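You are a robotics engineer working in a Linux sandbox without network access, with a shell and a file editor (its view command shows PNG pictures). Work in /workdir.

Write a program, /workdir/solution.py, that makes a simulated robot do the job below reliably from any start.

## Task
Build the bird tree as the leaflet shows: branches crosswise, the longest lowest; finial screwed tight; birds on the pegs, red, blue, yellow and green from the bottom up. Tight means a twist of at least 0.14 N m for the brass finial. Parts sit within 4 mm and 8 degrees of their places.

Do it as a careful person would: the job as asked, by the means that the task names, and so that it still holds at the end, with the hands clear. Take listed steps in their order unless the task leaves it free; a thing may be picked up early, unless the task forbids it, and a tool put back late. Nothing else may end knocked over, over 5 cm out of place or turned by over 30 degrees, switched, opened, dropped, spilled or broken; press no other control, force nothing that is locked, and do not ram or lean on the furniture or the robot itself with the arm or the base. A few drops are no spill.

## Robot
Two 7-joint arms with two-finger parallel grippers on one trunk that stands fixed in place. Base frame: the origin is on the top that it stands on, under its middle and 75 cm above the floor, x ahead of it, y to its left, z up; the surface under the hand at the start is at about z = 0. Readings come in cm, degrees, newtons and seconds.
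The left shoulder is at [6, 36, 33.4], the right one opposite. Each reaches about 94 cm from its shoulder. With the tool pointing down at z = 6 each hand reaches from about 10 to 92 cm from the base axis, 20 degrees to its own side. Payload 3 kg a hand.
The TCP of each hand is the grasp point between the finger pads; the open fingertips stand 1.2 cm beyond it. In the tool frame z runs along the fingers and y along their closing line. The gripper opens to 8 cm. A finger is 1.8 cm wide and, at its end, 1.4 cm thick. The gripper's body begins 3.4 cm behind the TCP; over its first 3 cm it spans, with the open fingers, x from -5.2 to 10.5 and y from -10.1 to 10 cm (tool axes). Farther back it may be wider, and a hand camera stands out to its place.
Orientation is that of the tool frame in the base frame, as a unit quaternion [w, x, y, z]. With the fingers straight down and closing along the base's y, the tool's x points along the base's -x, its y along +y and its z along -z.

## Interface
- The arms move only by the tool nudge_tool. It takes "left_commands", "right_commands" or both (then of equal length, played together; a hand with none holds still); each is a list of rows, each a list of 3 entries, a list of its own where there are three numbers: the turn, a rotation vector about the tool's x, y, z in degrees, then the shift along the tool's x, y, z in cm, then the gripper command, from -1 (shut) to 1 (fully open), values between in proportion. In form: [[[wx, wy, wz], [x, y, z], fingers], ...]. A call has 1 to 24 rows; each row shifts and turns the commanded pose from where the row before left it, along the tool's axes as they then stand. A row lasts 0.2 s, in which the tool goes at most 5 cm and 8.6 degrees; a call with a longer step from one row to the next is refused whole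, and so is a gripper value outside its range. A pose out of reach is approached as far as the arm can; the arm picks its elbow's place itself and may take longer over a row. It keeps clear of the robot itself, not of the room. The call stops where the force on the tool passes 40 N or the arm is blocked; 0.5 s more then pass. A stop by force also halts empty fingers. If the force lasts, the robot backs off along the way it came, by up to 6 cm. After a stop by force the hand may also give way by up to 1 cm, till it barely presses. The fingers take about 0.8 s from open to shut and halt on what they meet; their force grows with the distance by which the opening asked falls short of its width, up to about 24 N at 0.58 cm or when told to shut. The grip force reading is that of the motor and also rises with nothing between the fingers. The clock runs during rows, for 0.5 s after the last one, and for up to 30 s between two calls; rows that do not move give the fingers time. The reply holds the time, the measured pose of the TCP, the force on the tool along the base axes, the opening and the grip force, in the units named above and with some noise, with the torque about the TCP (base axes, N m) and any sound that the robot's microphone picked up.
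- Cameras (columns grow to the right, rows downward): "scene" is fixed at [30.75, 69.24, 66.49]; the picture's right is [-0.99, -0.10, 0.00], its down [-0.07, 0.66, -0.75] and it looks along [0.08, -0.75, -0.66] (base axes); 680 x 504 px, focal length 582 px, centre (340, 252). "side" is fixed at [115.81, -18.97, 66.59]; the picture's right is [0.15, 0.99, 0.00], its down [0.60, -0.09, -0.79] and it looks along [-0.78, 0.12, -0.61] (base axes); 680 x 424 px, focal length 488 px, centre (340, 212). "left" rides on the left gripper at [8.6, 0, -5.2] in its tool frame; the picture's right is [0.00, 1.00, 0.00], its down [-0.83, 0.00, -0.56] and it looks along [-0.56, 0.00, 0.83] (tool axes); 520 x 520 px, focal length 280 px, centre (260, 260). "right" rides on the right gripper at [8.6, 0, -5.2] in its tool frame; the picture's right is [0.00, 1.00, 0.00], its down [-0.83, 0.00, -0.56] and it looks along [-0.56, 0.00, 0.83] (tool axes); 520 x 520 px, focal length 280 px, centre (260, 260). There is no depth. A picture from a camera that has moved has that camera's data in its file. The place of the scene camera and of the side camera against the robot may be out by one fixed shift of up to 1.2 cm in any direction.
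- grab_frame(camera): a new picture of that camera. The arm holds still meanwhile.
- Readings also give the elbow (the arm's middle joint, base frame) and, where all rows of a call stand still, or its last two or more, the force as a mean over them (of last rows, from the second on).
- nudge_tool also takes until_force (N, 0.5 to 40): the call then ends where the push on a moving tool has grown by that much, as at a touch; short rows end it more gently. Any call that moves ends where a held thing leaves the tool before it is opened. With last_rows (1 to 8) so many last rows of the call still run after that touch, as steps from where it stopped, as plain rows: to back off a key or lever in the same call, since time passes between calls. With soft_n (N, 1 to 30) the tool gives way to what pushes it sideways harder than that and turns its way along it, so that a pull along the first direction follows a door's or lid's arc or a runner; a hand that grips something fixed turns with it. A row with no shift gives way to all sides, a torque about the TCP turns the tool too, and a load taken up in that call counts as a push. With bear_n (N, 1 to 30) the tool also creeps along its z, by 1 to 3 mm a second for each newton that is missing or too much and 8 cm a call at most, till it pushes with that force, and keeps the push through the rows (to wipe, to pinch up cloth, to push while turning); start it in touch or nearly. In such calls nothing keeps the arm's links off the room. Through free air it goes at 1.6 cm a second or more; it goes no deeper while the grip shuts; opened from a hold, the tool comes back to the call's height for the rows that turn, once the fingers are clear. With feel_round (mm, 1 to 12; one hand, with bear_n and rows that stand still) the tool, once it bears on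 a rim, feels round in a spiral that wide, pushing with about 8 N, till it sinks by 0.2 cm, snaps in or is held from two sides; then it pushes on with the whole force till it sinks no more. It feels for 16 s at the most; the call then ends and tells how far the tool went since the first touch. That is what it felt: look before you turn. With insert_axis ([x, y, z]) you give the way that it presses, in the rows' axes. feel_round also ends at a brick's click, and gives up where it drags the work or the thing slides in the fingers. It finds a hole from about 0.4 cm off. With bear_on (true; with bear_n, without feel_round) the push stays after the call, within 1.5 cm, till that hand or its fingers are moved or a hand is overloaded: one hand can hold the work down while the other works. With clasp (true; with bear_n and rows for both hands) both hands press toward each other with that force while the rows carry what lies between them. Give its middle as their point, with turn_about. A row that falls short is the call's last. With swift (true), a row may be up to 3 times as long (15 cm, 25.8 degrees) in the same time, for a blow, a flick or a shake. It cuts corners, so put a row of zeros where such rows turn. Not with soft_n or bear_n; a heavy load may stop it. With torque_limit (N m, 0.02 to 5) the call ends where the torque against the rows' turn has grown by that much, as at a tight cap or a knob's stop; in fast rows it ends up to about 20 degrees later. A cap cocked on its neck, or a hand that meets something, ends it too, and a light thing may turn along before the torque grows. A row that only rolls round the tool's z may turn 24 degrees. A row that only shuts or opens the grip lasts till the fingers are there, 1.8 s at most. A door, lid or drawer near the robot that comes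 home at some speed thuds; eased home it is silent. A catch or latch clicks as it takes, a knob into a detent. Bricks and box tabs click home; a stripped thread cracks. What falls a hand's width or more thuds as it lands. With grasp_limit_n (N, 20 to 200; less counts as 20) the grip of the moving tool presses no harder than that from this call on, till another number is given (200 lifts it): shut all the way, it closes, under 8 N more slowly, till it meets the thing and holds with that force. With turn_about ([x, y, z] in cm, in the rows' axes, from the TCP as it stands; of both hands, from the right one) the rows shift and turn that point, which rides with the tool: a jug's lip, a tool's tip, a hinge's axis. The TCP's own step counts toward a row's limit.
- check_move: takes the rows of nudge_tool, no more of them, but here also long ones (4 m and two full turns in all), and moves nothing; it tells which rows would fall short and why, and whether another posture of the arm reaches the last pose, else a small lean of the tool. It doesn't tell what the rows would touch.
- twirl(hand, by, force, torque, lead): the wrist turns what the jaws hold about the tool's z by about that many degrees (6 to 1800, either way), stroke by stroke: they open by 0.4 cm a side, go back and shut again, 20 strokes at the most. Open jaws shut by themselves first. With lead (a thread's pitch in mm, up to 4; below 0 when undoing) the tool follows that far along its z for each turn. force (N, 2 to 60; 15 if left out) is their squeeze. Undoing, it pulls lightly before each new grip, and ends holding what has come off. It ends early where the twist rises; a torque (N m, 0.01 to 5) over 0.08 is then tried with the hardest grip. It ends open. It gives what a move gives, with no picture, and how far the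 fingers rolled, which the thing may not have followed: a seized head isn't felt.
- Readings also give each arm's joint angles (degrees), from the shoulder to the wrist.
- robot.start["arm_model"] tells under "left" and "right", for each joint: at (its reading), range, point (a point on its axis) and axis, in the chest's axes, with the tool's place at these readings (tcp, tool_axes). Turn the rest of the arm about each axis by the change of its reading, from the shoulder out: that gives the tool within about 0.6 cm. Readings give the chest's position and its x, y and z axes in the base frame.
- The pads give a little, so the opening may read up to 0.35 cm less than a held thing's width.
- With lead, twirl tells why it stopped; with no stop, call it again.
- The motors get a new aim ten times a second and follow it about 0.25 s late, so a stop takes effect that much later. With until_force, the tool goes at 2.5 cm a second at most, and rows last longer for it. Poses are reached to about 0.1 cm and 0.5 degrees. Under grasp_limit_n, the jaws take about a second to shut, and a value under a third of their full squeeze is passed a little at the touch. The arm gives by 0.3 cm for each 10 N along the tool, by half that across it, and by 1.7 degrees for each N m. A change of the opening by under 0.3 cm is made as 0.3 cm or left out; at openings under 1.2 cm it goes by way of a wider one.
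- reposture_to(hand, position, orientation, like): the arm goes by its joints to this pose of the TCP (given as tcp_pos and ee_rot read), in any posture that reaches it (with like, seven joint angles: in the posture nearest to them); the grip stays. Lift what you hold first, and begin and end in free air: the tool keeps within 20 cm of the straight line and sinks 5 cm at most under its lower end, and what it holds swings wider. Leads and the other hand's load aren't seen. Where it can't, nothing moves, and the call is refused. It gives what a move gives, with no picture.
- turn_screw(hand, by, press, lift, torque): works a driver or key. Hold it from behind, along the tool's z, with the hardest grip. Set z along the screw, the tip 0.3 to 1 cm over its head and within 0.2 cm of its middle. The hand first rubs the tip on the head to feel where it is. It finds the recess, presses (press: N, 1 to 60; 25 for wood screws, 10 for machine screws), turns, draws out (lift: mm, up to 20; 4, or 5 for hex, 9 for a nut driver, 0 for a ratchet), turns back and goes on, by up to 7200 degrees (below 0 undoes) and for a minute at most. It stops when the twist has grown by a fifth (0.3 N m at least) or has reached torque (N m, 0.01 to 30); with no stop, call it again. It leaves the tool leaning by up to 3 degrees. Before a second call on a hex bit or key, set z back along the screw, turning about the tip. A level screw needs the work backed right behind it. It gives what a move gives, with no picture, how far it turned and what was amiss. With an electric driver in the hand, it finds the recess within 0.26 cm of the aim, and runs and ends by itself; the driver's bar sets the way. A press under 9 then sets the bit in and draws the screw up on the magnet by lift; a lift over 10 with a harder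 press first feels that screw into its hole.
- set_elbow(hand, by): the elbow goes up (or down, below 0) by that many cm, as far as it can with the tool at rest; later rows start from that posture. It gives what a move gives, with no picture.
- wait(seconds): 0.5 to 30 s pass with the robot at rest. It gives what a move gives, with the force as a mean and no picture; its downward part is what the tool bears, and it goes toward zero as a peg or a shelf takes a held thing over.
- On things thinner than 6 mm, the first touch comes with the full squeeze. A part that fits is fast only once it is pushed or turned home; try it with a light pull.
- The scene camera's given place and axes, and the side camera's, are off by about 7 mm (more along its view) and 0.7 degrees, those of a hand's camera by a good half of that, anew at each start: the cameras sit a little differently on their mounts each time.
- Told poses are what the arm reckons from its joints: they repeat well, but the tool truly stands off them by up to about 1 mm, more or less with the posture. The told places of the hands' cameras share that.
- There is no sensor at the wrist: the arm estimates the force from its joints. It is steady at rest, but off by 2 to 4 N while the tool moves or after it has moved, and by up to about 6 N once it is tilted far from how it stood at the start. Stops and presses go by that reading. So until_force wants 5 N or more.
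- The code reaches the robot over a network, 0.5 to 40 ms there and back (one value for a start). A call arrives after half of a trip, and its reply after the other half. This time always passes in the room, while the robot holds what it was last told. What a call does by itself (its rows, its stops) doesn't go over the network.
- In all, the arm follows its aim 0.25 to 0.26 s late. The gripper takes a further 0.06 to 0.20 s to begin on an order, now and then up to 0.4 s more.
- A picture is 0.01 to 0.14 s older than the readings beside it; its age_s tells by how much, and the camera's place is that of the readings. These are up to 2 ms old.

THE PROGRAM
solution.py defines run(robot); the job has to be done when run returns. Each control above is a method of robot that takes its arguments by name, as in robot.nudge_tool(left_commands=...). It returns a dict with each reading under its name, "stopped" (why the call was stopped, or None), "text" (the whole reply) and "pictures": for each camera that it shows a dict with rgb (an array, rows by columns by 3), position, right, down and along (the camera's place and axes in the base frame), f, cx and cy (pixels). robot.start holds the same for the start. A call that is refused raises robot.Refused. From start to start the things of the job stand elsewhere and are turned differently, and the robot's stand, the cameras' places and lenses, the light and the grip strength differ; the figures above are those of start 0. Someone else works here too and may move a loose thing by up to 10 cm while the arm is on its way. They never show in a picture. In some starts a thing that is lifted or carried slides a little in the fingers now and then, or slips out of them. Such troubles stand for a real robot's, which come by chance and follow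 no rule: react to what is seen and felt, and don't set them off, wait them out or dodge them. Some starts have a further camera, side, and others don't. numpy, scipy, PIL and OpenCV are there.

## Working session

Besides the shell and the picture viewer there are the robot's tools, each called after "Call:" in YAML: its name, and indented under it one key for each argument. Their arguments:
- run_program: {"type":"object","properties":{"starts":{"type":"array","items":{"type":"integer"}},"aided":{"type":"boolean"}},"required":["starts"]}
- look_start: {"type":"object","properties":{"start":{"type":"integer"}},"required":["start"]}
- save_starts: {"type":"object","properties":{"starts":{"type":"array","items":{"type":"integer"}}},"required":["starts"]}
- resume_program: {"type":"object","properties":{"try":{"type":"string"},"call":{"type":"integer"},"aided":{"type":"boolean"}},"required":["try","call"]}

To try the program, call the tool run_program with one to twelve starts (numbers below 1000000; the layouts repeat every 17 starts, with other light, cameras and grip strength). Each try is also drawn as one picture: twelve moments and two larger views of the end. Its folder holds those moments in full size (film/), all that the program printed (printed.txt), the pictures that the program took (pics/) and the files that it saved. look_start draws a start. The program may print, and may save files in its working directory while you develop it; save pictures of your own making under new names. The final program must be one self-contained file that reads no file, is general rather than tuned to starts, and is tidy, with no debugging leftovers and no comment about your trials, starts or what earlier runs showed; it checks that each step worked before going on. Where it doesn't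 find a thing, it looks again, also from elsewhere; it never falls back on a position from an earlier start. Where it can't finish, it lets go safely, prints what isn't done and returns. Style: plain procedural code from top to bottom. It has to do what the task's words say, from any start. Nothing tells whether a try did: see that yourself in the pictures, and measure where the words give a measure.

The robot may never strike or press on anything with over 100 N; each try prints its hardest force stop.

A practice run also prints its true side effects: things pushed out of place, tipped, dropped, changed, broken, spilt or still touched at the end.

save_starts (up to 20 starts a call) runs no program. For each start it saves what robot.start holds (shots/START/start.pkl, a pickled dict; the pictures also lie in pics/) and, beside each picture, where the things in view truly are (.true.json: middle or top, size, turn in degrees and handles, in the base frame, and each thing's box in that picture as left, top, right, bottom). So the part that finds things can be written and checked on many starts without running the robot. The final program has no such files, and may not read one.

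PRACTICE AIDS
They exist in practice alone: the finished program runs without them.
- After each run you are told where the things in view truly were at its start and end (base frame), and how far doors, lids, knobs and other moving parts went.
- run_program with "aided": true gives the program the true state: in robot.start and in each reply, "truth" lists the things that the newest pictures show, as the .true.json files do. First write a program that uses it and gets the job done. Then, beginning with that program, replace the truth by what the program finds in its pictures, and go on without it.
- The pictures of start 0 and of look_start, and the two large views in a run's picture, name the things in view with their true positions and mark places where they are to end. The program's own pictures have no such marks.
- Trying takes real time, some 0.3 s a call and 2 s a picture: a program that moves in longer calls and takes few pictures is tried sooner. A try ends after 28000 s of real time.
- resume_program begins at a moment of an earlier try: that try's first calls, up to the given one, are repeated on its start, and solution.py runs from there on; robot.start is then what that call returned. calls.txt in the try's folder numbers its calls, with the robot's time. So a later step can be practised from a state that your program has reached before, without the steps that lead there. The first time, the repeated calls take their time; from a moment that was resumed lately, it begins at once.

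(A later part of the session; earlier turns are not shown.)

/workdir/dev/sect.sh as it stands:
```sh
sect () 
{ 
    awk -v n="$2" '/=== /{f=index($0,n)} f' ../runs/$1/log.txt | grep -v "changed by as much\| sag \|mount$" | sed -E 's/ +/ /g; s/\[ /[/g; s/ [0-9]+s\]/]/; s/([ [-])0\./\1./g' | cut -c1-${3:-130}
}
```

```bash
cd /workdir/dev; . ./sect.sh; sect 040_start114 "stem" 170 | awk 'NR<16 || NR>42'; sect 040_start113 finial 170
```

```text
[59] === stem [-10.78 -37.07 2.43] lean 90 real 307
[59] grasp right w1.2 g1.5 (-10.6 -26.9 3.2 h90 t10 r-14) [1s]
[64] refit stem q0.84/0.84 moved [-.03 -.01 .06] rot 2 
[64] grasp right w1.2 g1.1 (-10.7 -27.1 3.0 h90 t-0 r-9) [1s]
[67] feel (-10.7 -27.1 3.0 h90 t-0 r-9) short .00 off [. .04 .02] F [1.0, 1.3, -.5] w2.97
[70] in hand q0.52 w1.13 d[. -.03 -.11] r[. 1.22 .03] 
[70] seat (-.0 .4 11.8 h-90 t-89 r0) drop .0
[75] in hand q0.51 w1.13 d[-. .02 -.05] r[-. -.31 -.04] 
[75] mate q0.96 d[. .02 .02] r[. . -.05] 
[75] seat (-.0 .4 11.9 h-90 t-89 r-0) drop .0
[79] feel (-.0 .4 13.0 h-90 t-89 r-0) short 1.11 off [.02 -.08 1.1 ] F [2.1, 2.7, -.5] w1.13
[82] feel (0.0 .4 13.0 h-89 t-89 r-0) short 1.07 off [-. .17 1.05] F [.2, 3.3, 1.0] w1.13
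[85] feel (-.1 .4 13.0 h-91 t-89 r-0) short 1.03 off [-.01 -.1 1.02] F [-.6, 4.6, 1.6] w1.13
[88] feel (0.0 .3 13.0 h-90 t-89 r-0) short 1.04 off [.04 .04 1.03] F [1.1, 2.5, .1] w1.13
[91] feel (-.0 .5 13.0 h-89 t-89 r-0) short 1.04 off [-.04 .02 1.03] F [.2, 3.0, .0] w1.13
[175] feel (0.2 .3 13.0 h-91 t-89 r-0) short 1.07 off [.01 -.07 1.06] F [1.8, 2.0, -.2] w1.13
[178] feel (-.1 .7 13.0 h-90 t-89 r-0) short 1.08 off [.01 . 1.08] F [1.2, 2.7, .7] w1.13
[181] feel (-.0 -.0 13.0 h-89 t-89 r-0) short 1.06 off [.02 .03 1.05] F [.8, 4.2, 1.9] w1.13
[184] feel (0.2 .7 13.0 h-91 t-89 r-0) short 1.09 off [-.04 .01 1.08] F [.8, 3.5, .1] w1.13
[186] SETBACK stem: it would not go on
[187] seat (0.0 -.3 11.9 h90 t-89 r-0) drop .0
[192] in hand q0.59 w1.13 d[-.32 -.02 -.08] r[-.01 -13.95 .08] 
[192] mate q0.96 d[-.02 -.03 -.01] r[. . .03] 
[192] seat None
[192] SETBACK stem: it cannot go on as it is held
[193] seat None
[193] put_down
[197] feel (4.3 29.4 3.0 h-60 t-13 r-2) short .00 off [-.03 . .02] F [.3, 1.8, -1.8] w1.13
[199] put_down done None 
[199] grasp right w1.2 g0.8 (2.8 32.1 3.0 h-60 t20 r-2) [2s]
[204] refit stem q0.81/0.81 moved [.04 -.07 -.7 ] rot 1 
[204] grasp right w1.2 g1.4 (2.7 32.2 2.6 h-60 t0 r-0) [3s]
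[206] feel (2.7 32.2 2.6 h-60 t0 r-0) short .00 off [.03 -. -.01] F [1.0, .6, -.7] w2.94
[209] in hand q0.93 w1.11 d[.01 -.02 -.1 ] r[. .35 .07] 
[209] seat None
[209] put_down
[213] feel (6.6 30.1 2.6 h-179 t0 r-0) short .00 off [-.04 .03 .05] F [-.2, .3, .3] w1.11
[215] put_down done None 
[215] grasp right w1.2 g1.3 (0.5 30.0 2.7 h-180 t10 r-0) [2s]
[220] refit stem q0.78/0.78 moved [.09 .03 -.09] rot 1 
[220] grasp right w1.2 g1.4 (0.7 30.0 2.6 h-179 t0 r1) [1s]
[222] feel (0.7 30.0 2.6 h-179 t0 r1) short .00 off [.02 .03 -.02] F [1.1, 1.6, .3] w2.73
[225] in hand q0.51 w1.11 d[.01 -.01 .12] r[-.01 2.99 -.2 ] 
[225] seat (-.0 .7 14.8 h-90 t-87 r-0) drop .0
[230] in hand q0.60 w1.11 d[.08 .02 -.21] r[.01 -2.2 .18] 
[230] mate q0.93 d[.03 .04 .01] r[. . .02] 
[230] seat (0.0 .7 14.7 h-90 t-89 r-0) drop .0
[234] feel (0.0 .7 15.8 h-90 t-89 r-0) short .00 off [-. .02 .04] F [2.5, 3.1, -.5] w1.11
[235] in hand q0.60 w1.11 d[-.11 -.01 -.01] r[. -1.63 -. ] 
[236] feel (0.0 .7 14.4 h-90 t-89 r-0) short .39 off [.04 .02 .38] F [-.4, 2.8, 2.4] w1.11
[242] mate q0.90 d[-.02 -.03 -.02] r[. . -.02] 
[242] seated True q0.66 d[. -.03 -.06] r[.04 -.09 -1.15] 
[316] === finial [8.69 3.14 1.2 ] lean 0 real 1045
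[316] grasp right w2.4 g0.4 (8.9 3.1 2.9 h180 t-38 r0) [2s]
[322] refit finial q0.67/0.67 moved [.07 -.08 . ] rot 0 
[322] grasp right w2.4 g0.4 (9.0 3.1 2.9 h180 t-38 r0) [3s]
[324] feel (9.0 3.1 2.9 h180 t-38 r0) short .00 off [-. .03 -.01] F [-.4, -1.0, 2.2] w4.19
[327] in hand q0.57 w2.4 d[.01 -.08 .01] r[.05 .23 .08] 
[327] seat None
[327] put_down
[332] feel (3.7 38.1 2.9 h-30 t-37 r0) short .00 off [-.01 .06 .01] F [.6, -.9, -2.0] w2.4
[334] put_down done None 
[334] grasp right w2.4 g0.3 (4.0 38.0 2.7 h-75 t0 r0) [4s]
[339] refit finial q0.89/0.89 moved [.03 .05 . ] rot 150 
[339] grasp right w2.4 g0.3 (4.0 38.0 2.7 h-90 t0 r0) [2s]
[341] feel (4.0 38.0 2.7 h-90 t0 r0) short .00 off [-.02 . -.01] F [1.7, -1.5, .9] w4.21
[344] in hand q0.90 w2.43 d[-.03 -.08 -.07] r[-.22 .04 -.1 ] 
[344] seat (0.0 -.1 22.3 h-90 t0 r0) drop .5
[348] in hand q0.85 w2.43 d[. -. .] r[.28 -.16 -.15] 
[348] mate q0.66 d[-.03 -.04 .07] r[-.04 -.2 -.24] 
[348] seat (-.0 -.1 22.4 h-91 t-0 r0) drop .5
[352] feel (-.0 -.1 22.9 h-91 t-0 r0) short .22 off [-.03 -.04 .21] F [.3, -.9, .6] w2.43
[353] in hand q0.79 w2.43 d[.02 . -.01] r[.03 .06 -.09] 
[353] screw_tight
[354] twirl 720 the grip shut on nothing 23.12 [52.44, -17.18, 22.79] .43
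[354] ! twirl the grip shut on nothing ['heard: thud, thud', 'fingers rolled: 160.0', 'stopped: the grip shut on nothing']
[356] feel (-.1 -.1 22.7 h-90 t0 r0) short .00 off [.02 .03 -.03] F [1.9, -.7, -.2] w3.65
[357] twirl 720 None 22.69 [52.49, -17.12, 22.66] 1.11
[357] ! twirl ['fingers rolled: 720.0']
[358] SETBACK finial: it slipped out of the fingers
[359] search
[370] find [('finial', '[-16.13 8.1 . ] ')] [.85, .8, .0, .0] [1s]
[370] search done None 
[370] grasp right w2.4 g5.8 (-15.9 8.1 2.5 h-0 t15 r0) [0s]
[376] refit finial q0.91/0.91 moved [-.11 .02 -. ] rot 0 
[376] grasp right w2.4 g5.8 (-16.0 8.1 2.5 h-0 t15 r0) [1s]
[378] feel (-16.0 8.1 2.5 h-0 t15 r0) short .00 off [-.02 .02 -. ] F [1.7, -.5, .1] w4.21
[381] in hand q0.87 w2.27 d[-.04 -.08 -.05] r[-.23 .06 .2 ] 
[381] seat None
[381] put_down
[387] feel (4.1 37.7 3.7 h-60 t15 r-0) short .00 off [.02 -. .04] F [.8, -2.0, -.1] w2.27
[389] put_down done None 
[389] grasp right w2.4 g0.3 (4.0 38.0 2.7 h-60 t0 r0) [3s]
[394] refit finial q0.89/0.89 moved [.03 -.01 . ] rot 60 
[394] grasp right w2.4 g0.3 (4.0 38.0 2.7 h-75 t0 r0) [1s]
[396] feel (4.0 38.0 2.7 h-75 t0 r0) short .00 off [.01 .02 .01] F [1.4, -.7, 1.7] w4.19
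[399] in hand q0.91 w2.4 d[-.02 -.09 -.05] r[-.06 .58 -.05] 
[399] seat (-.0 -.1 22.4 h-90 t1 r-0) drop .5
[403] in hand q0.88 w2.4 d[-. -. .01] r[.01 .55 .16] 
[403] mate q0.62 d[-.01 .01 -.04] r[. .05 .23] 
[403] seat (-.0 -.1 22.4 h-90 t1 r0) drop .5
[407] feel (-.0 -.1 22.9 h-90 t1 r0) short .00 off [.04 -. .05] F [.7, -.5, 2.3] w2.4
[408] in hand q0.80 w2.4 d[-. -. -.] r[-.2 .26 -.01] 
[408] screw_tight
[409] twirl 720 None 22.96 [52.44, -17.13, 22.81] 3.83
[409] ! twirl ['fingers rolled: 720.0']
[410] twirl 720 None 22.81 [52.43, -17.16, 22.68] 3.81
[410] ! twirl ['fingers rolled: 720.0']
[411] twirl 720 None 22.68 [52.44, -17.19, 22.47] 3.81
[411] ! twirl ['fingers rolled: 720.0']
[412] twirl 720 the twist at the wrist rose to the torque asked for 22.47 [52.44, -17.18, 22.44] 3.81
[412] ! twirl the twist at the wrist rose to the torque asked for ['fingers rolled: 9.0', 'stopped: the twist at the wrist rose to the torque asked for']
[412] screw_tight done None [52.44 -17.18 22.44]
[419] mate q0.00 d[. . .] r[. . .] 
[419] seated True q0.52 d[.04 -. -.11] r[.96 .78 -. ] 
```

```bash
cd /workdir/dev; . ./sect.sh; sect 040_start115 "first green" 170; sect 040_start121 "first blue" 170;  sect 040_start119 "first yellow" 170
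```

```text
[550] === first green bird [-15.07 15.34 1.51] lean 93 real 2357
[550] grasp left w3.5 g2.4 (-16.5 15.4 2.2 h176 t-36 r-9) [24s]
[558] refit first green bird q0.74/0.74 moved [-. -.05 -. ] rot 1 
[558] grasp left w3.5 g2.4 (-16.5 15.3 2.2 h176 t-35 r-8) [1s]
[561] feel (-16.5 15.3 2.2 h176 t-35 r-8) short .00 off [-.02 -.07 -.01] F [-2.6, -1.7, -1.1] w4.74
[564] in hand q0.69 w3.29 d[.03 .04 .07] r[-.04 -.47 -.45] 
[564] seat None
[564] put_down
[569] feel (10.8 -18.5 4.0 h-153 t-32 r18) short .00 off [. -. .03] F [-.3, -.3, -2.1] w3.29
[571] put_down done None 
[571] grasp right w3.5 g1.4 (10.3 -18.6 3.7 h-153 t12 r11) [1s]
[577] refit first green bird q0.25/0.62 moved [-.12 -.4 -.72] rot 64 
[577] grasp right w2.8 g0.3 (10.6 -18.3 3.5 h-165 t-0 r16) [9s]
[580] feel (10.6 -18.3 3.5 h-165 t-0 r16) short .58 off [.2 -.09 .53] F [.3, -.6, 1.9] w3.93
[580] SETBACK first green bird: the hand met something on its way
[581] grasp right w2.8 g0.3 (10.6 -18.2 3.5 h-166 t-8 r9) [3s]
[586] refit first green bird q0.65/0.66 moved [-.11 .04 .08] rot 6 
[586] grasp right w2.8 g0.2 (10.5 -18.1 3.2 h-165 t-10 r10) [5s]
[589] feel (10.5 -18.1 3.2 h-165 t-10 r10) short .60 off [.24 .06 .54] F [.0, -.4, 2.4] w3.63
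[589] SETBACK first green bird: the hand met something on its way
[590] grasp right w2.8 g0.3 (10.8 -17.9 3.5 h-166 t-32 r3) [9s]
[595] refit first green bird q0.66/0.66 moved [.13 .33 -.2 ] rot 14 
[595] grasp right w2.8 g5.6 (11.3 -18.0 3.6 h-165 t-22 r17) [13s]
[598] feel (11.3 -18.0 3.6 h-165 t-22 r17) short .00 off [.03 .02 .06] F [.7, 1.3, .9] w3.34
[601] in hand q0.48 w2.56 d[-.14 .12 .18] r[3.63 -5.56 14.76] 
[601] seat None
[601] put_down
[604] feel (9.9 -18.7 4.2 h56 t-29 r-1) short .00 off [.01 -.04 -.01] F [-1.1, -2.9, .0] w2.56
[606] put_down done None 
[606] grasp left w2.8 g0.3 (10.7 -17.8 3.2 h-135 t-60 r3) [3s]
[612] refit first green bird q0.54/0.79 moved [-.39 .35 -.22] rot 88 
[612] no grasp
[612] SETBACK first green bird: it lies otherwise than it did
[613] grasp left w2.8 g5.7 (10.6 -17.9 3.9 h43 t34 r-21) [2s]
[618] refit first green bird q0.75/0.75 moved [-.01 .02 .01] rot 1 
[618] grasp left w2.8 g5.7 (10.6 -17.9 3.9 h43 t33 r-20) [1s]
[621] feel (10.6 -17.9 3.9 h43 t33 r-20) short .00 off [. -.04 -.01] F [-.5, -.3, -1.8] w3.99
[624] in hand q0.60 w2.5 d[.18 -.01 .19] r[-.64 -.46 1.98] 
[624] seat None
[624] put_down
[628] feel (11.4 -17.6 2.7 h-156 t-57 r2) short .00 off [.04 -.01 .13] F [.1, 1.3, .8] w2.5
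[630] put_down done None 
[630] grasp left w2.8 g0.3 (10.8 -17.8 2.9 h-142 t-30 r0) [2s]
[635] refit first green bird q0.80/0.80 moved [-.02 .05 . ] rot 1 
[635] grasp left w2.8 g0.3 (10.8 -17.7 2.9 h-143 t-30 r0) [1s]
[637] feel (10.8 -17.7 2.9 h-143 t-30 r0) short .00 off [. -.04 .05] F [-1.8, -.5, -2.0] w4.5
[640] in hand q0.74 w2.54 d[.01 -.02 -.01] r[.72 .09 .03] 
[640] seat (5.2 -.2 22.5 h142 t-30 r1) drop .0
[644] in hand q0.70 w2.54 d[-.02 -.02 .01] r[.25 .39 1.02] 
[644] mate q0.66 d[-.17 .05 -.09] r[.26 .1 -.35] 
[644] seat (5.1 -.0 22.5 h143 t-30 r2) drop .0
[648] feel (5.1 -.0 22.5 h143 t-30 r2) short .00 off [-.05 -.02 -.04] F [-.5, 1.0, -1.7] w2.54
[649] in hand q0.71 w2.54 d[.01 .01 . ] r[.36 .3 -1.18] 
[657] mate q0.66 d[.03 .03 .13] r[-.12 4.21 -.34] 
[657] seated True q0.74 d[-.06 .05 . ] r[-.43 -.42 .06] 
[470] === first blue bird [16.56 32.21 1.8 ] lean 115 real 2155
[470] grasp left w2.8 g0.2 (17.5 31.9 1.7 h165 t-2 r-1) [12s]
[476] refit first blue bird q0.53/0.71 moved [.01 -.04 -.01] rot 76 
[476] grasp left w3.5 g3.7 (18.3 32.1 1.8 h-178 t-2 r7) [10s]
[478] feel (18.3 32.1 1.8 h-178 t-2 r7) short .00 off [.03 .03 .06] F [1.0, -.8, .0] w4.53
[481] in hand q0.64 w3.24 d[-.02 -.01 -.05] r[-.07 .31 .36] 
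[481] seat None
[481] put_down
[484] feel (11.2 33.9 3.6 h124 t-6 r-20) short .00 off [.05 -.05 .02] F [.8, .0, -.6] w3.24
[486] put_down done None 
[486] grasp right w2.8 g0.3 (10.3 33.9 3.8 h-66 t33 r-17) [3s]
[492] refit first blue bird q0.19/0.47 LOST 
[492] find [('first blue bird', 'no')] [.5, .47, .33, .27] [6s]
[492] SETBACK first blue bird: it is not where it was
[492] search
[501] find [('first blue bird', '[8.49 34.89 2.5 ] ')] [.65, .65, .32] [4s]
[501] search done None 
[501] grasp left w2.8 g0.3 (9.2 33.5 2.9 h115 t-43 r-2) [3s]
[506] refit first blue bird q0.64/0.64 moved [.06 -.02 -.01] rot 12 
[506] grasp left w2.8 g0.3 (9.2 33.5 3.0 h119 t-32 r2) [1s]
[509] feel (9.2 33.5 3.0 h119 t-32 r2) short .00 off [. -. .02] F [-.6, -3.5, -.8] w4.26
[511] SETBACK first blue bird: the jaws closed to 3.6 cm instead of 2.8 cm
[512] grasp right w2.8 g0.3 (9.1 33.6 3.0 h-61 t25 r-2) [3s]
[518] refit first blue bird q0.59/0.77 moved [-.46 -.2 .27] rot 72 
[518] grasp right w3.5 g2.6 (9.4 33.0 3.0 h-52 t34 r0) [3s]
[521] feel (9.4 33.0 3.0 h-52 t34 r0) short .00 off [.03 .06 -. ] F [-1.9, -1.1, .7] w5.34
[524] in hand q0.68 w3.27 d[.03 .12 .29] r[3.15 .63 2.86] 
[524] seat None
[524] put_down
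[528] feel (10.2 34.7 3.5 h-16 t-54 r11) short .00 off [.05 .11 -. ] F [-.3, -1.1, -2.0] w3.27
[530] put_down done None 
[530] grasp left w2.8 g0.3 (10.5 34.2 3.0 h-99 t-30 r0) [3s]
[537] refit first blue bird q0.76/0.76 moved [-.03 .09 . ] rot 0 
[537] grasp left w2.8 g0.3 (10.5 34.3 3.0 h-98 t-30 r0) [2s]
[539] feel (10.5 34.3 3.0 h-98 t-30 r0) short .00 off [-.03 -.05 . ] F [3.1, 1.4, -1.2] w4.53
[542] in hand q0.71 w2.53 d[.05 .07 .07] r[.35 -.3 -.27] 
[542] seat (-9.1 .0 14.2 h-8 t-30 r0) drop .0
[547] in hand q0.73 w2.51 d[.04 -. .05] r[1.99 -.12 -2.59] 
[547] mate q0.69 d[.07 .01 -.15] r[-.97 .61 -.9 ] 
[547] seat (-9.1 .3 14.2 h-11 t-30 r2) drop .0
[551] feel (-9.1 .3 14.2 h-11 t-30 r2) short .00 off [-.04 . .03] F [.8, -2.7, -.8] w2.51
[552] in hand q0.00 w2.51 d[. . .] r[. . .] 
[560] mate q0.68 d[-.04 -.04 .15] r[1.64 -6.1 .02] 
[560] seated True q0.72 d[.04 .11 .24] r[.4 -.19 .95] 
[514] === first yellow bird [-15.81 36.03 . ] lean 0 real 2324
[514] TIGHT first yellow bird True
[514] grasp right w2.8 g0.3 (-15.6 35.9 1.8 h153 t-38 r0) [11s]
[521] refit first yellow bird q0.77/0.77 moved [.02 . . ] rot 0 
[521] grasp right w2.8 g0.3 (-15.6 35.9 1.8 h152 t-38 r0) [1s]
[523] feel (-15.6 35.9 1.8 h152 t-38 r0) short 1.16 off [.66 .25 .91] F [1.4, .1, 1.2] w4.21
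[523] SETBACK first yellow bird: the hand met something on its way
[524] grasp right w2.8 g0.3 (-15.4 35.9 1.7 h160 t-38 r0) [1s]
[529] refit first yellow bird q0.78/0.78 moved [-.03 . . ] rot 0 
[529] grasp right w2.8 g0.3 (-15.4 35.9 1.7 h160 t-38 r0) [2s]
[531] feel (-15.4 35.9 1.7 h160 t-38 r0) short .00 off [-. -.01 .02] F [1.5, 1.2, -1.8] w3.35
[534] in hand q0.65 w2.54 d[-.01 -.01 -.04] r[.3 .92 -.18] 
[534] seat None
[534] put_down
[539] feel (10.4 -18.4 2.9 h67 t-37 r0) short .00 off [.02 .02 -. ] F [.2, -.7, 1.2] w2.54
[541] put_down done None 
[541] grasp right w3.5 g1.4 (10.5 -18.5 3.4 h165 t-15 r7) [7s]
[546] refit first yellow bird q0.78/0.78 moved [.02 .01 . ] rot 1 
[546] grasp right w3.5 g1.4 (10.6 -18.5 3.4 h165 t-30 r7) [1s]
[548] feel (10.6 -18.5 3.4 h165 t-30 r7) short .00 off [-.01 -.01 -. ] F [.5, .1, -.4] w5.34
[551] in hand q0.73 w3.31 d[-.02 .01 -.04] r[.41 .47 -.04] 
[551] seat (-.3 -6.5 18.8 h90 t-30 r7) drop .0
[555] in hand q0.65 w3.31 d[-.01 -. .01] r[.46 .52 .09] 
[555] mate q0.66 d[.1 .02 -.1 ] r[-.11 -.49 -2.01] 
[555] seat (-.4 -6.6 18.6 h90 t-30 r8) drop .0
[559] feel (-.4 -6.6 18.7 h90 t-30 r8) short .00 off [-.01 -.02 .03] F [.0, 1.8, .5] w3.31
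[560] in hand q0.71 w3.31 d[.02 -.01 -. ] r[.3 .19 -.11] 
[566] mate q0.54 d[-.03 .03 .06] r[.03 -5. .37] 
[566] seated True q0.67 d[.11 -. .2 ] r[.13 -.45 -.55] 
```

```bash
cd /workdir; grep -c "NO PLAN" dev/tpA.txt dev/tpB.txt; grep set-downs dev/tpA.txt dev/tpB.txt; tail -5 dev/tpA.txt dev/tpB.txt; wc -l src/*.py; ps aux | grep tp.py | head
```

```text
dev/tpA.txt:0
dev/tpB.txt:0
   112 src/a_base.py
   145 src/b_shapes.py
   355 src/c_arm.py
   111 src/d_see.py
   205 src/e_fit.py
   102 src/f_survey.py
   230 src/g_find.py
   388 src/h_plan.py
   533 src/i_act.py
  2181 total
agent    17011  0.0  0.0   4320  2652 ?        S    21:52   0:00 grep tp.pytail: option used in invalid context -- 5
```

```bash
cd /workdir; cat src/i_act.py
```

```text
# ---------------------------------------------------------------- keeping track of the parts

GOOD_MATCH, FAIR_MATCH, POOR_MATCH = 0.68, 0.55, 0.42


def shows(part, pose, view):
    """Whether a picture has a clear sight of a part's middle."""
    middle = centre_of(part.shape, pose)[None]
    seen = apply(inv(eye_of(view)), middle)
    hidden = any(crossing(seen, np.zeros(3), box_planes(box))[1][0] for box in covers_for(part, pose)(view))
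    return not hidden and pick_pixels(view.free, project(view, middle))[0]


def lose(part, place):
    part.hand, part.pose, part.built, part.last_place = None, None, False, place


def refit(part, views):
    """Fits a loose part anew to close pictures; it counts as lost if it is not there any more."""
    place, heading = centre_of(part.shape, part.pose), long_axis(part, part.pose)[0]
    fit = settled(part, part.pose, views)
    for enough, lifted in ((GOOD_MATCH, False), (FAIR_MATCH + 0.05, True)):
        if fit[1] < enough:
            fit = max(fit, fit_at(part, place, heading, views, lifted), key=lambda fit: fit[1])
    part.pose = fit[0]
    if fit[1] < FAIR_MATCH:
        lose(part, place)


def notice_changes(place, views):
    """Fits those loose parts near a place anew that the pictures do not show just where they were."""
    for part in job.parts:
        pose = part.pose
        if pose is not None and not part.built and norm((centre_of(part.shape, pose) - place)[:2]) < 16:
            clear = [view for view in views if shows(part, pose, view)]
            cover = colour_cover(part.shape.pieces[:1], pose[None], clear, part.kind)[0]
            if len(clear) > 1 and cover < 0.7:
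                refit(part, clear)
                if part.pose is None and cover > 0.25:
                    part.pose = pose


def search(part):
    """Looks for a lost part: first where it was last, then all over the table, then from in between."""
    around = floor_grid(np.array([-6.0, 6]), np.array([-6.0, 6]), 0).reshape(-1, 3) + part.last_place * (1, 1, 0)
    views = []
    for spots in (list(around), table_spots((-9, 11), (-36, -18, 0, 18, 36)),
                  table_spots((-20, 1, 18), (-48, -27, -9, 9, 27, 48))):
        views += views_of_table(spots, 28)
        notice_changes(part.last_place, views[:len(around)])
        find_parts(views, FAIR_MATCH, lifts=(0, 1.2))
        if part.pose is not None:
            return
    raise Failure("the %s was not found" % part.name)


def is_held(part):
    return job.now[part.hand + "_width"] > 0.6 * part.width


def check_hold(part):
    if not is_held(part):
        lose(part, tool_pose(part.hand)[:3, 3])
        raise Setback("it slipped out of the fingers")


def fit_held(part, start, views, spread):
    """A held part's pose in the hand, fitted from a guess on, with its match and how swollen it looks."""
    covers = covers_for(part, views[0].tool @ start)
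    pivot = shift(*centre_of(part.shape, start) * (part.shape.outline[0] == 0))

    def posed(numbers):
        return pivot @ nudge(numbers[:6] * spread[:6]) @ inv(pivot) @ start

    def swelling(numbers):
        return (part.swelling or 0) + numbers[6] * spread[6]

    def placing(numbers, view):
        return inv(eye_of(view)) @ view.tool @ posed(numbers) @ swell(part.shape, swelling(numbers))

    numbers, quality, _ = fit_edges(part.shape, placing, 7, views, part.kind, covers)
    return posed(numbers), quality, swelling(numbers)


def fit_in_hand(part, views):
    """Fits a held part to its hand's pictures; it stays near where it was unless it has plainly slid or turned."""
    check_hold(part)
    swelling = 1.0 if part.swelling is None else 0.3
    narrow, wide = (0.07, 0.05, 0.07, 1.2, 1.5, 2, swelling), (0.4, 0.08, 0.4, 3, 8, 5, 0.3)
    pose, quality, swelling = fit_held(part, part.in_hand, views, narrow)
    pivot, down = shift(*centre_of(part.shape, pose) * (part.shape.outline[0] == 0)), -views[0].tool[2, :3] * (1, 0, 1)
    starts = [pose, moved(pose, down), *(pivot @ turn("y", angle) @ inv(pivot) @ pose for angle in (-14, 14))]
    other = max((fit_held(part, start, views, wide) for start in starts), key=lambda fit: fit[1])[0]
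    other, better, _ = fit_held(part, other, views, (0.2, 0.05, 0.2, 1.2, 3, 2, 0.3))
    if better > quality + 0.06:
        pose, quality = other, better
    elif part.swelling is None:
        part.swelling = swelling
    if part.kind == "stem":
        pose = pose @ turn("z", (heading_of(pose[1]) + 45) % 90 - 45)  # The flat pads square it up.
    part.in_hand = pose
    return quality


def fit_mate(part, views):
    """Fits the thing that a part is to go on to the pictures of the hand that brings it."""
    mate = mate_of(part)
    tilt = 3.0 if sum(other.built for other in job.parts if other.kind == part.kind) == 1 else 1.0
    spread = {None: (0.1, 0.1, 0.05, 0, 0, 0.3), "stem": (0.15, 0.15, 0.07, 0.8, 0.8, 2),
              "branch": (0.15, 0.15, 0.12, 0.5, tilt, 2.5)}
    pose, quality = fit_pose(mate.shape, mate.seat, views, spread[mate.kind], mate.kind, covers_for(mate, mate.seat))
    if quality > POOR_MATCH:
        mate.pose = pose
    return quality


# ---------------------------------------------------------------- taking hold and letting go

PAD_GIVE = 0.12


def move(hand, goal, pace=4.0):
    stopped = slide(hand, goal, pace)
    if stopped:
        raise Setback(stopped)


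def feel_to(hand, goal, pace, force):
    """Moves toward a pose till something is touched; tells how far short of it that was."""
    stopped = slide(hand, goal, pace, until_force=force)
    if stopped and "left the tool" in stopped:
        raise Setback(stopped)
    return norm(goal[:3, 3] - tool_pose(hand)[:3, 3]) if stopped else 0.0


def withdraw(hand, distance):
    """Takes hand and arm away from what they are close to: upward or backward, or aside if that is much freer."""
    job.moving, tool = hand, job.aim[hand]
    ways = [up * np.array([0, 0, 1]) - (1 - up) * tool[:3, 2] for up in (1, 0.5, 0)]
    ways += [(job.site @ turn("z", angle))[:3, 0] + (0, 0, rise) for angle in range(0, 360, 45) for rise in (0, 0.5, 2)]
    paths = np.array([[moved(tool, way / norm(way) * distance * k / 6) for k in range(1, 7)] for way in ways])
    cost = np.exp(-4 * room_around(hand, paths.reshape(-1, 4, 4))).reshape(len(ways), -1).sum(1)
    cost[3:] = 2 * cost[3:] + 0.01
    move(hand, paths[cost.argmin(), -1], 1.5)


def views_beside(hand, tool, back):
    """Pictures from either side, some way behind a pose that the tool is to reach."""
    park(HANDS[hand == "left"])
    steps, cloud, boxes = sidesteps(back), carried_cloud(hand), obstacles(hand)
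    for side, more in product((0, 1), (1.5, 2.1)):
        wider = list(steps)
        wider[side] = sidesteps(back)[side] * np.array([1, more, 1])
        roomy = not job.due.cramped and least_gap(tool[None] @ shift(*wider[side]), cloud, boxes)[0] > 0.9
        if roomy and np.isfinite(best_postures(hand, tool[None], 0.3, wider)[1][0]):
            steps = wider
    go_to(hand, tool, steps)
    first = look(hand)
    move(hand, tool @ shift(*steps[1]))
    return [first, look(hand)]


def widest_opening(hand, part, tool, width):
    """How far the jaws can open round a part without touching anything else."""
    more = np.array([0, 0.3, 0.6, 0.9, 1.2])
    room = room_for(hand, part, np.array([tool] * len(more)), width + more, [(0, 0, 0), (0, 0, -2), (0, 0, -4)])
    return width + JAW_ROOM + more[room > 0.7 * min(room[0], 0.4)].max(initial=0)


def pick_up(part):
    """Chooses a grasp, looks at the part from just behind it, takes it and lifts it."""
    hand, grasp = choose_grasp(part, HANDS)
    if hand is None:
        job.failed = []
        lose(part, centre_of(part.shape, part.pose))
        raise Setback("there is no room to take it")
    tool = part.pose @ grasp.taken
    set_opening(hand, widest_opening(hand, part, tool, grasp.width))
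    views = views_beside(hand, tool, LOOK_BACK)
    refit(part, views)
    notice_changes(tool[:3, 3], views)
    find_parts(views, GOOD_MATCH)
    if part.pose is None:
        raise Setback("it is not where it was")
    _, grasp = choose_grasp(part, [hand], like=tool)
    if grasp is None:
        raise Setback("it lies otherwise than it did")
    tool = part.pose @ grasp.taken
    opening = widest_opening(hand, part, tool, grasp.width)
    if abs(opening - job.now[hand + "_width"]) > 0.25:
        set_opening(hand, opening)
    move(hand, tool @ shift(z=1 - LOOK_BACK))
    if feel_to(hand, tool, 0.5, 7) > 0.35:
        raise Setback("the hand met something on its way")
    reached = tool_pose(hand)
    width = set_opening(hand, 0) + PAD_GIVE
    if abs(width - grasp.width) > min(0.35, 0.55 * grasp.width):
        set_opening(hand, opening)
        raise Setback("the jaws closed to %.1f cm instead of %.1f cm" % (width, grasp.width))
    part.hand, part.width, part.in_hand = hand, grasp.width, inv(grasp.held)
    part.swelling, part.misses, part.cramped = None, 0, False
    part.in_hand[[0, 2], 3] += (inv(reached) @ tool)[[0, 2], 3]
    withdraw(hand, 3)
    fit_in_hand(part, [look(hand)])


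def let_go(part, back):
    """Opens the jaws and backs off."""
    hand, tool = part.hand, job.aim[part.hand]
    set_opening(hand, widest_opening(hand, part, tool, part.width))
    part.hand, part.pose = None, tool @ part.in_hand
    move(hand, tool @ shift(z=-back), 1.0)


def is_upturned(part):
    """Whether a branch is held from below."""
    return part.kind == "branch" and part.in_hand[2, 2] > 0.5


def hand_over(part):
    """Passes an upturned branch to the other hand, which takes it from the side of its pegs."""
    giver, taker = part.hand, HANDS[part.hand == "left"]
    giving, end, hold = choose_meeting(part)
    set_opening(taker, 4.5)
    go_to(taker, giving @ part.in_hand @ hold, [(0, 0, -APART), (0, 0, 0)])
    travel(giver, giving, end)
    fit_in_hand(part, [look(giver)])
    taking = giving @ part.in_hand @ hold
    move(taker, taking @ shift(z=-4))
    if feel_to(taker, taking, 0.5, 7) > 0.35 or abs(set_opening(taker, 0) + PAD_GIVE - 1.8) > 0.35:
        set_opening(taker, 4.5)
        move(taker, taking @ shift(z=-APART))
        raise Setback("the other hand did not get hold of it")
    set_opening(giver, 4.5)
    part.hand, part.width, part.in_hand, part.swelling = taker, 1.8, inv(hold), None
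    move(giver, giving @ shift(z=-APART), 2)
    park(giver)
    fit_in_hand(part, [look(taker)])


def put_down(part):
    """Puts a held part on a free spot of the board, upright if the grasp allows."""
    hand, (tool, upright) = part.hand, choose_stopover(part)
    if tool is None:
        raise Setback("there is no room to put it down")
    go_to(hand, tool, [(0, 0, -4)])
    move(hand, tool @ shift(z=-1.5))
    check_hold(part)
    feel_to(hand, tool, 0.25, 5)
    let_go(part, LOOK_BACK)
    if upright:
        part.pose = shift(*part.pose[:2, 3], BOARD_TOP) @ turn("z", heading_of(part.pose[:, 0]))


# ---------------------------------------------------------------- putting a part in its place

THREAD_PITCH, TIGHT_TWIST, LEAST_TURNS = 1.0, 0.2, 4.5


def choose_seat(part, like=None):
    """The best seat for a held part and the height above it to let go at, or None. With like, one near that seat."""
    poses, entry = seats(part)
    cost, drop = (values[0] for values in mount_costs(part.hand, part, inv(part.in_hand)[None], np.array([part.width])))
    if like is not None:
        at_hand = can_slide_to(part.hand, raised(poses @ inv(part.in_hand), poses[0], entry))
        cost[~(at_hand & resembles(like, poses, 2))] = np.inf
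    return (poses[cost.argmin()], drop[cost.argmin()]) if np.isfinite(cost.min()) else (None, None)


def height_above(part, seat, axis):
    return ((tool_pose(part.hand) @ part.in_hand - seat)[:3, 3]) @ axis[:3, 2]


def has_turned(part, view):
    """Whether a held part has plainly given way in the fingers; only then is its new place noted."""
    before = part.in_hand
    quality = fit_in_hand(part, [view])
    twist = rotation_between(before, part.in_hand)[:2 if part.kind in ROUND_KINDS else 3]
    slid = norm(centre_of(part.shape, part.in_hand) - centre_of(part.shape, before))
    if quality > 0.45 and (norm(twist) > 9 or slid > 0.55):
        return True
    part.in_hand = before
    return False


def branch_sag(bird, seat, view):
    """How far a lowered bird has pushed its branch down, which it does when it misses the peg."""
    branch = mate_of(bird)
    perch, covers = inv(branch.pose) @ seat, covers_for(branch, branch.pose)
    level = fit_pose(branch.shape, branch.pose, [view], (0.05, 0.05, 0.03, 0.3, 3, 0.7), "branch", covers)
    tipped = branch.pose @ turn("y", np.degrees(PEG_HEIGHT / perch[0, 3]))
    pushed = fit_pose(branch.shape, tipped, [view], (0.05, 0.05, 0.03, 0.3, 0.7, 0.7), "branch", covers)
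    pose = pushed[0] if pushed[1] > max(level[1] + 0.06, POOR_MATCH) else level[0]
    return (seat - pose @ perch)[2, 3]


def trial_seats(part, seat):
    """A seat, then ever farther places on a spiral round it.

    For the close-fitting stem the spiral is finer and drawn out along the fingers, and it is also turned a little.
    A bird gets one trial for each look, since a miss shifts its branch.
    """
    if part.kind == "stem":
        spacing, count, twist = (0.07, 0.036, 0), 36, 1.3
    else:
        spacing, count, twist = (0.09, 0.09, 0), 1 if part.kind in BIRD_COLOURS else 12, 0
    axes = turn("z", heading_of((seat @ inv(part.in_hand))[:, 2]))[:3, :3]
    offsets = [axes @ (turn("z", 137.5 * k)[:3, 0] * spacing) * np.sqrt(k) for k in range(count)]
    return [moved(seat, offset) @ turn("z", twist * ((k + 1) % 3 - 1)) for k, offset in enumerate(offsets)]


def thread_on(part, seat, drop):
    """Lowers a held part onto its mate, and tries again close by when it meets a rim."""
    hand, (poses, entry) = part.hand, seats(part)
    axis = poses[0]
    engaged = entry - {"stem": 0.6, "spacer": 1.3, "branch": 1.3, "finial": -0.1}.get(part.kind, 0.5)
    for trial in trial_seats(part, seat):
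        aim = trial @ inv(part.in_hand)
        move(hand, raised(aim, axis, entry + 0.4), 1.0)
        feel_to(hand, raised(aim, axis, max(drop, engaged - 0.5, 0.05)), 0.15, 5)
        if height_above(part, seat, axis) < engaged:
            view = look(hand)
            if has_turned(part, view):
                break
            if part.kind not in BIRD_COLOURS or branch_sag(part, seat, view) < 0.6 + 0.1 * part.misses:
                if drop < engaged - 0.5:
                    feel_to(hand, raised(aim, axis, drop), 0.3, 8)
                return
        move(hand, raised(aim, axis, entry + 0.4), 1.0)
    move(hand, raised(aim, axis, entry + HOVER), 1.0)
    part.misses += 1
    raise Setback("it would not go on")


def twirl(hand, by, **options):
    """Turns the finial along its thread; tells how far, and why that ended early, if so."""
    reply = call("twirl", hand=hand, by=by, force=20, lead=np.sign(by) * THREAD_PITCH, **options)
    job.aim[hand], job.grip[hand] = tool_pose(hand), job.now[hand + "_width"] / 4 - 1
    return reply.get("fingers rolled", 0), reply["stopped"] or ""


def screw_tight(part):
    """Turns the finial till it is tight after enough turns.

    Where it binds early it is backed off and started again. Jaws that slide off it take it once more, a little deeper.
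    """
    hand, tool, turned, slid_off = part.hand, job.aim[part.hand], 0, False
    for _ in range(9):
        rolled, stopped = twirl(hand, 720, torque=TIGHT_TWIST)
        turned += rolled
        if job.now[hand + "_width"] < part.width - 0.4:
            set_opening(hand, part.width + 1.2)
            if slid_off:
                lose(part, tool[:3, 3])
                raise Setback("it slipped out of the fingers")
            feel_to(hand, tool @ shift(z=0.4), 0.3, 5)
            slid_off = True
        elif "rose to the torque" in stopped and turned > 360 * LEAST_TURNS:
            return
        elif stopped and rolled < 45:
            twirl(hand, -min(turned + 90, 1800))
            turned = 0
    let_go(part, AIM_BACK)
    raise Failure("the finial does not screw down tight")


def is_seated(part, views):
    """Whether some pictures show a part on its seat."""
    fit_mate(part, views)
    seat = mate_of(part).pose @ inv(mate_of(part).seat) @ part.seat
    spread = (0.15, 0.15, 0.25, 2, 2, 0 if part.kind in ROUND_KINDS else 4)
    pose, quality = fit_pose(part.shape, seat, views, spread, part.kind, covers_for(part, seat))
    off = norm(centre_of(part.shape, pose) - centre_of(part.shape, seat))
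    return quality > POOR_MATCH and off < 0.45 and norm(rotation_between(seat, pose)[:2]) < 8


def confirm(part, hand):
    """Looks at a part's seat from one side after another till it is seen there."""
    part.pose, part.built = part.seat, True
    middle, headings = centre_of(part.shape, part.seat), range(0, 360, 30)
    poses = np.vstack([view_poses(middle, 20, headings, (-60, -45)), view_poses(middle, 27, headings, (-50, -25))])
    extra, views = np.repeat([0.0, 3.0], len(poses) // 2), []
    for hand in [hand] * 4 + [HANDS[hand == "left"]] * 3:
        view = look_from(hand, poses, extra)
        if view is not None:
            views.append(view)
            extra += np.where(norm(rotation_between(view.tool, poses), axis=1) < 40, np.inf, 0)
            if len(views) > 1 and is_seated(part, views[-2:]):
                return
    lose(part, part.seat[:3, 3])
    raise Setback("it is not seen in its place")


def mount(part):
    """Puts a held part in its place; false if it is not held in a way that allows that."""
    hand = part.hand
    seat, drop = choose_seat(part)
    if seat is None or part.misses > 1:
        return False
    poses, entry = seats(part)
    views = views_beside(hand, raised(seat @ inv(part.in_hand), poses[0], entry + HOVER), AIM_BACK)
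    fit_in_hand(part, views)
    fit_mate(part, views)
    seat, drop = choose_seat(part, like=seat)
    if seat is None:
        raise Setback("it cannot go on as it is held")
    hover = raised(seat @ inv(part.in_hand), poses[0], entry + HOVER)
    move(hand, hover @ shift(z=-AIM_BACK))
    move(hand, hover, 1.5)
    try:
        thread_on(part, seat, -0.3 if part.kind == "stem" else drop)
    except Setback:
        if part.hand is None or is_held(part) or part.kind == "finial":
            raise
    if part.kind == "finial":
        screw_tight(part)
    if part.kind in ("stem", *ROUND_KINDS):
        seat = seats(part)[0][0]
    part.seat = mate_of(part).seat @ inv(mate_of(part).pose) @ seat
    try:
        let_go(part, AIM_BACK)
    except Setback:
        part.pose = part.seat
        withdraw(hand, AIM_BACK)
    confirm(part, hand)
    return True


# ---------------------------------------------------------------- the job

def held_part():
    return next((part for part in job.parts if part.hand is not None), None)


def recover(part):
    """After a setback: notes a lost part and takes the hand out of any tight spot."""
    hand = job.moving
    try:
        if held_part() is not None:
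            check_hold(held_part())
    except Setback:
        set_opening(hand, 4)
    if part.pose is not None and job.tried:
        job.failed.append(job.tried)
    if room_around(hand, job.aim[hand][None])[0] < 1.8:
        withdraw(hand, 4)


def install(part):
    """Works on a part till it is seen in its place."""
    job.due, job.worked_out, job.failed, troubled = part, {}, [], False
    for _ in range(22):
        try:
            if troubled:
                recover(part)
            troubled = False
            if held_part() is None:
                if part.pose is None:
                    search(part)
                pick_up(next_to_take(part))
            if is_upturned(held_part()):
                hand_over(held_part())
            elif part.hand is not None and mount(part):
                return
            put_down(held_part())
        except Setback as trouble:
            print("%s: %s" % (part.name, trouble))
            troubled = True
    raise Failure("the %s could not be put on" % part.name)


def prepare():
    views = get_bearings()
    job.parts = kit()
    find_parts(views, 0.5)
    job.unseen = []


def take_awkward_first(part):
    """Of the loose parts that are just like one, lets the one that leans most be the next."""
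    alike = [other for other in job.parts if other.kind == part.kind and other.shape is part.shape and not other.built]
    other = max(alike, key=lambda other: -1 if other.pose is None else lean_of(other.pose) // 15)
    part.pose, other.pose = other.pose, part.pose


def look_over():
    """Looks at every bird again; one that has come off no longer counts as built."""
    for part in job.parts:
        if part.kind in BIRD_COLOURS:
            try:
                confirm(part, job.moving)
            except Setback as trouble:
                print("%s: %s" % (part.name, trouble))


def build():
    for _ in range(3):
        for part in job.parts:
            if not part.built:
                take_awkward_first(part)
                install(part)
        look_over()
        if all(part.built for part in job.parts):
            return


def clear_away(hand):
    """Sets down what a hand still holds, if need be right below it, and takes the arm to its rest."""
    for part in [part for part in job.parts if part.hand == hand]:
        try:
            put_down(part)
        except Setback:
            slide(hand, shift(z=-job.aim[hand][2, 3]) @ job.aim[hand], 0.5, until_force=5)
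            set_opening(hand, part.width + 1.5)
            part.hand, part.pose = None, job.aim[hand] @ part.in_hand
            withdraw(hand, LOOK_BACK)
    park(hand)


def run(robot):
    wake_up(robot)
    try:
        prepare()
        build()
    except (Setback, Failure) as trouble:
        print("Giving up: %s." % trouble)
    for hand in sorted(HANDS, key=lambda hand: hand != job.moving):
        try:
            clear_away(hand)
        except Setback as trouble:
            print("The %s arm stays where it is: %s." % (hand, trouble))
    missing = [part.name for part in job.parts if not part.built] if job.parts else ["the whole tree"]
    print("Not done: %s." % ", ".join(missing) if missing else "The bird tree is built.")
```

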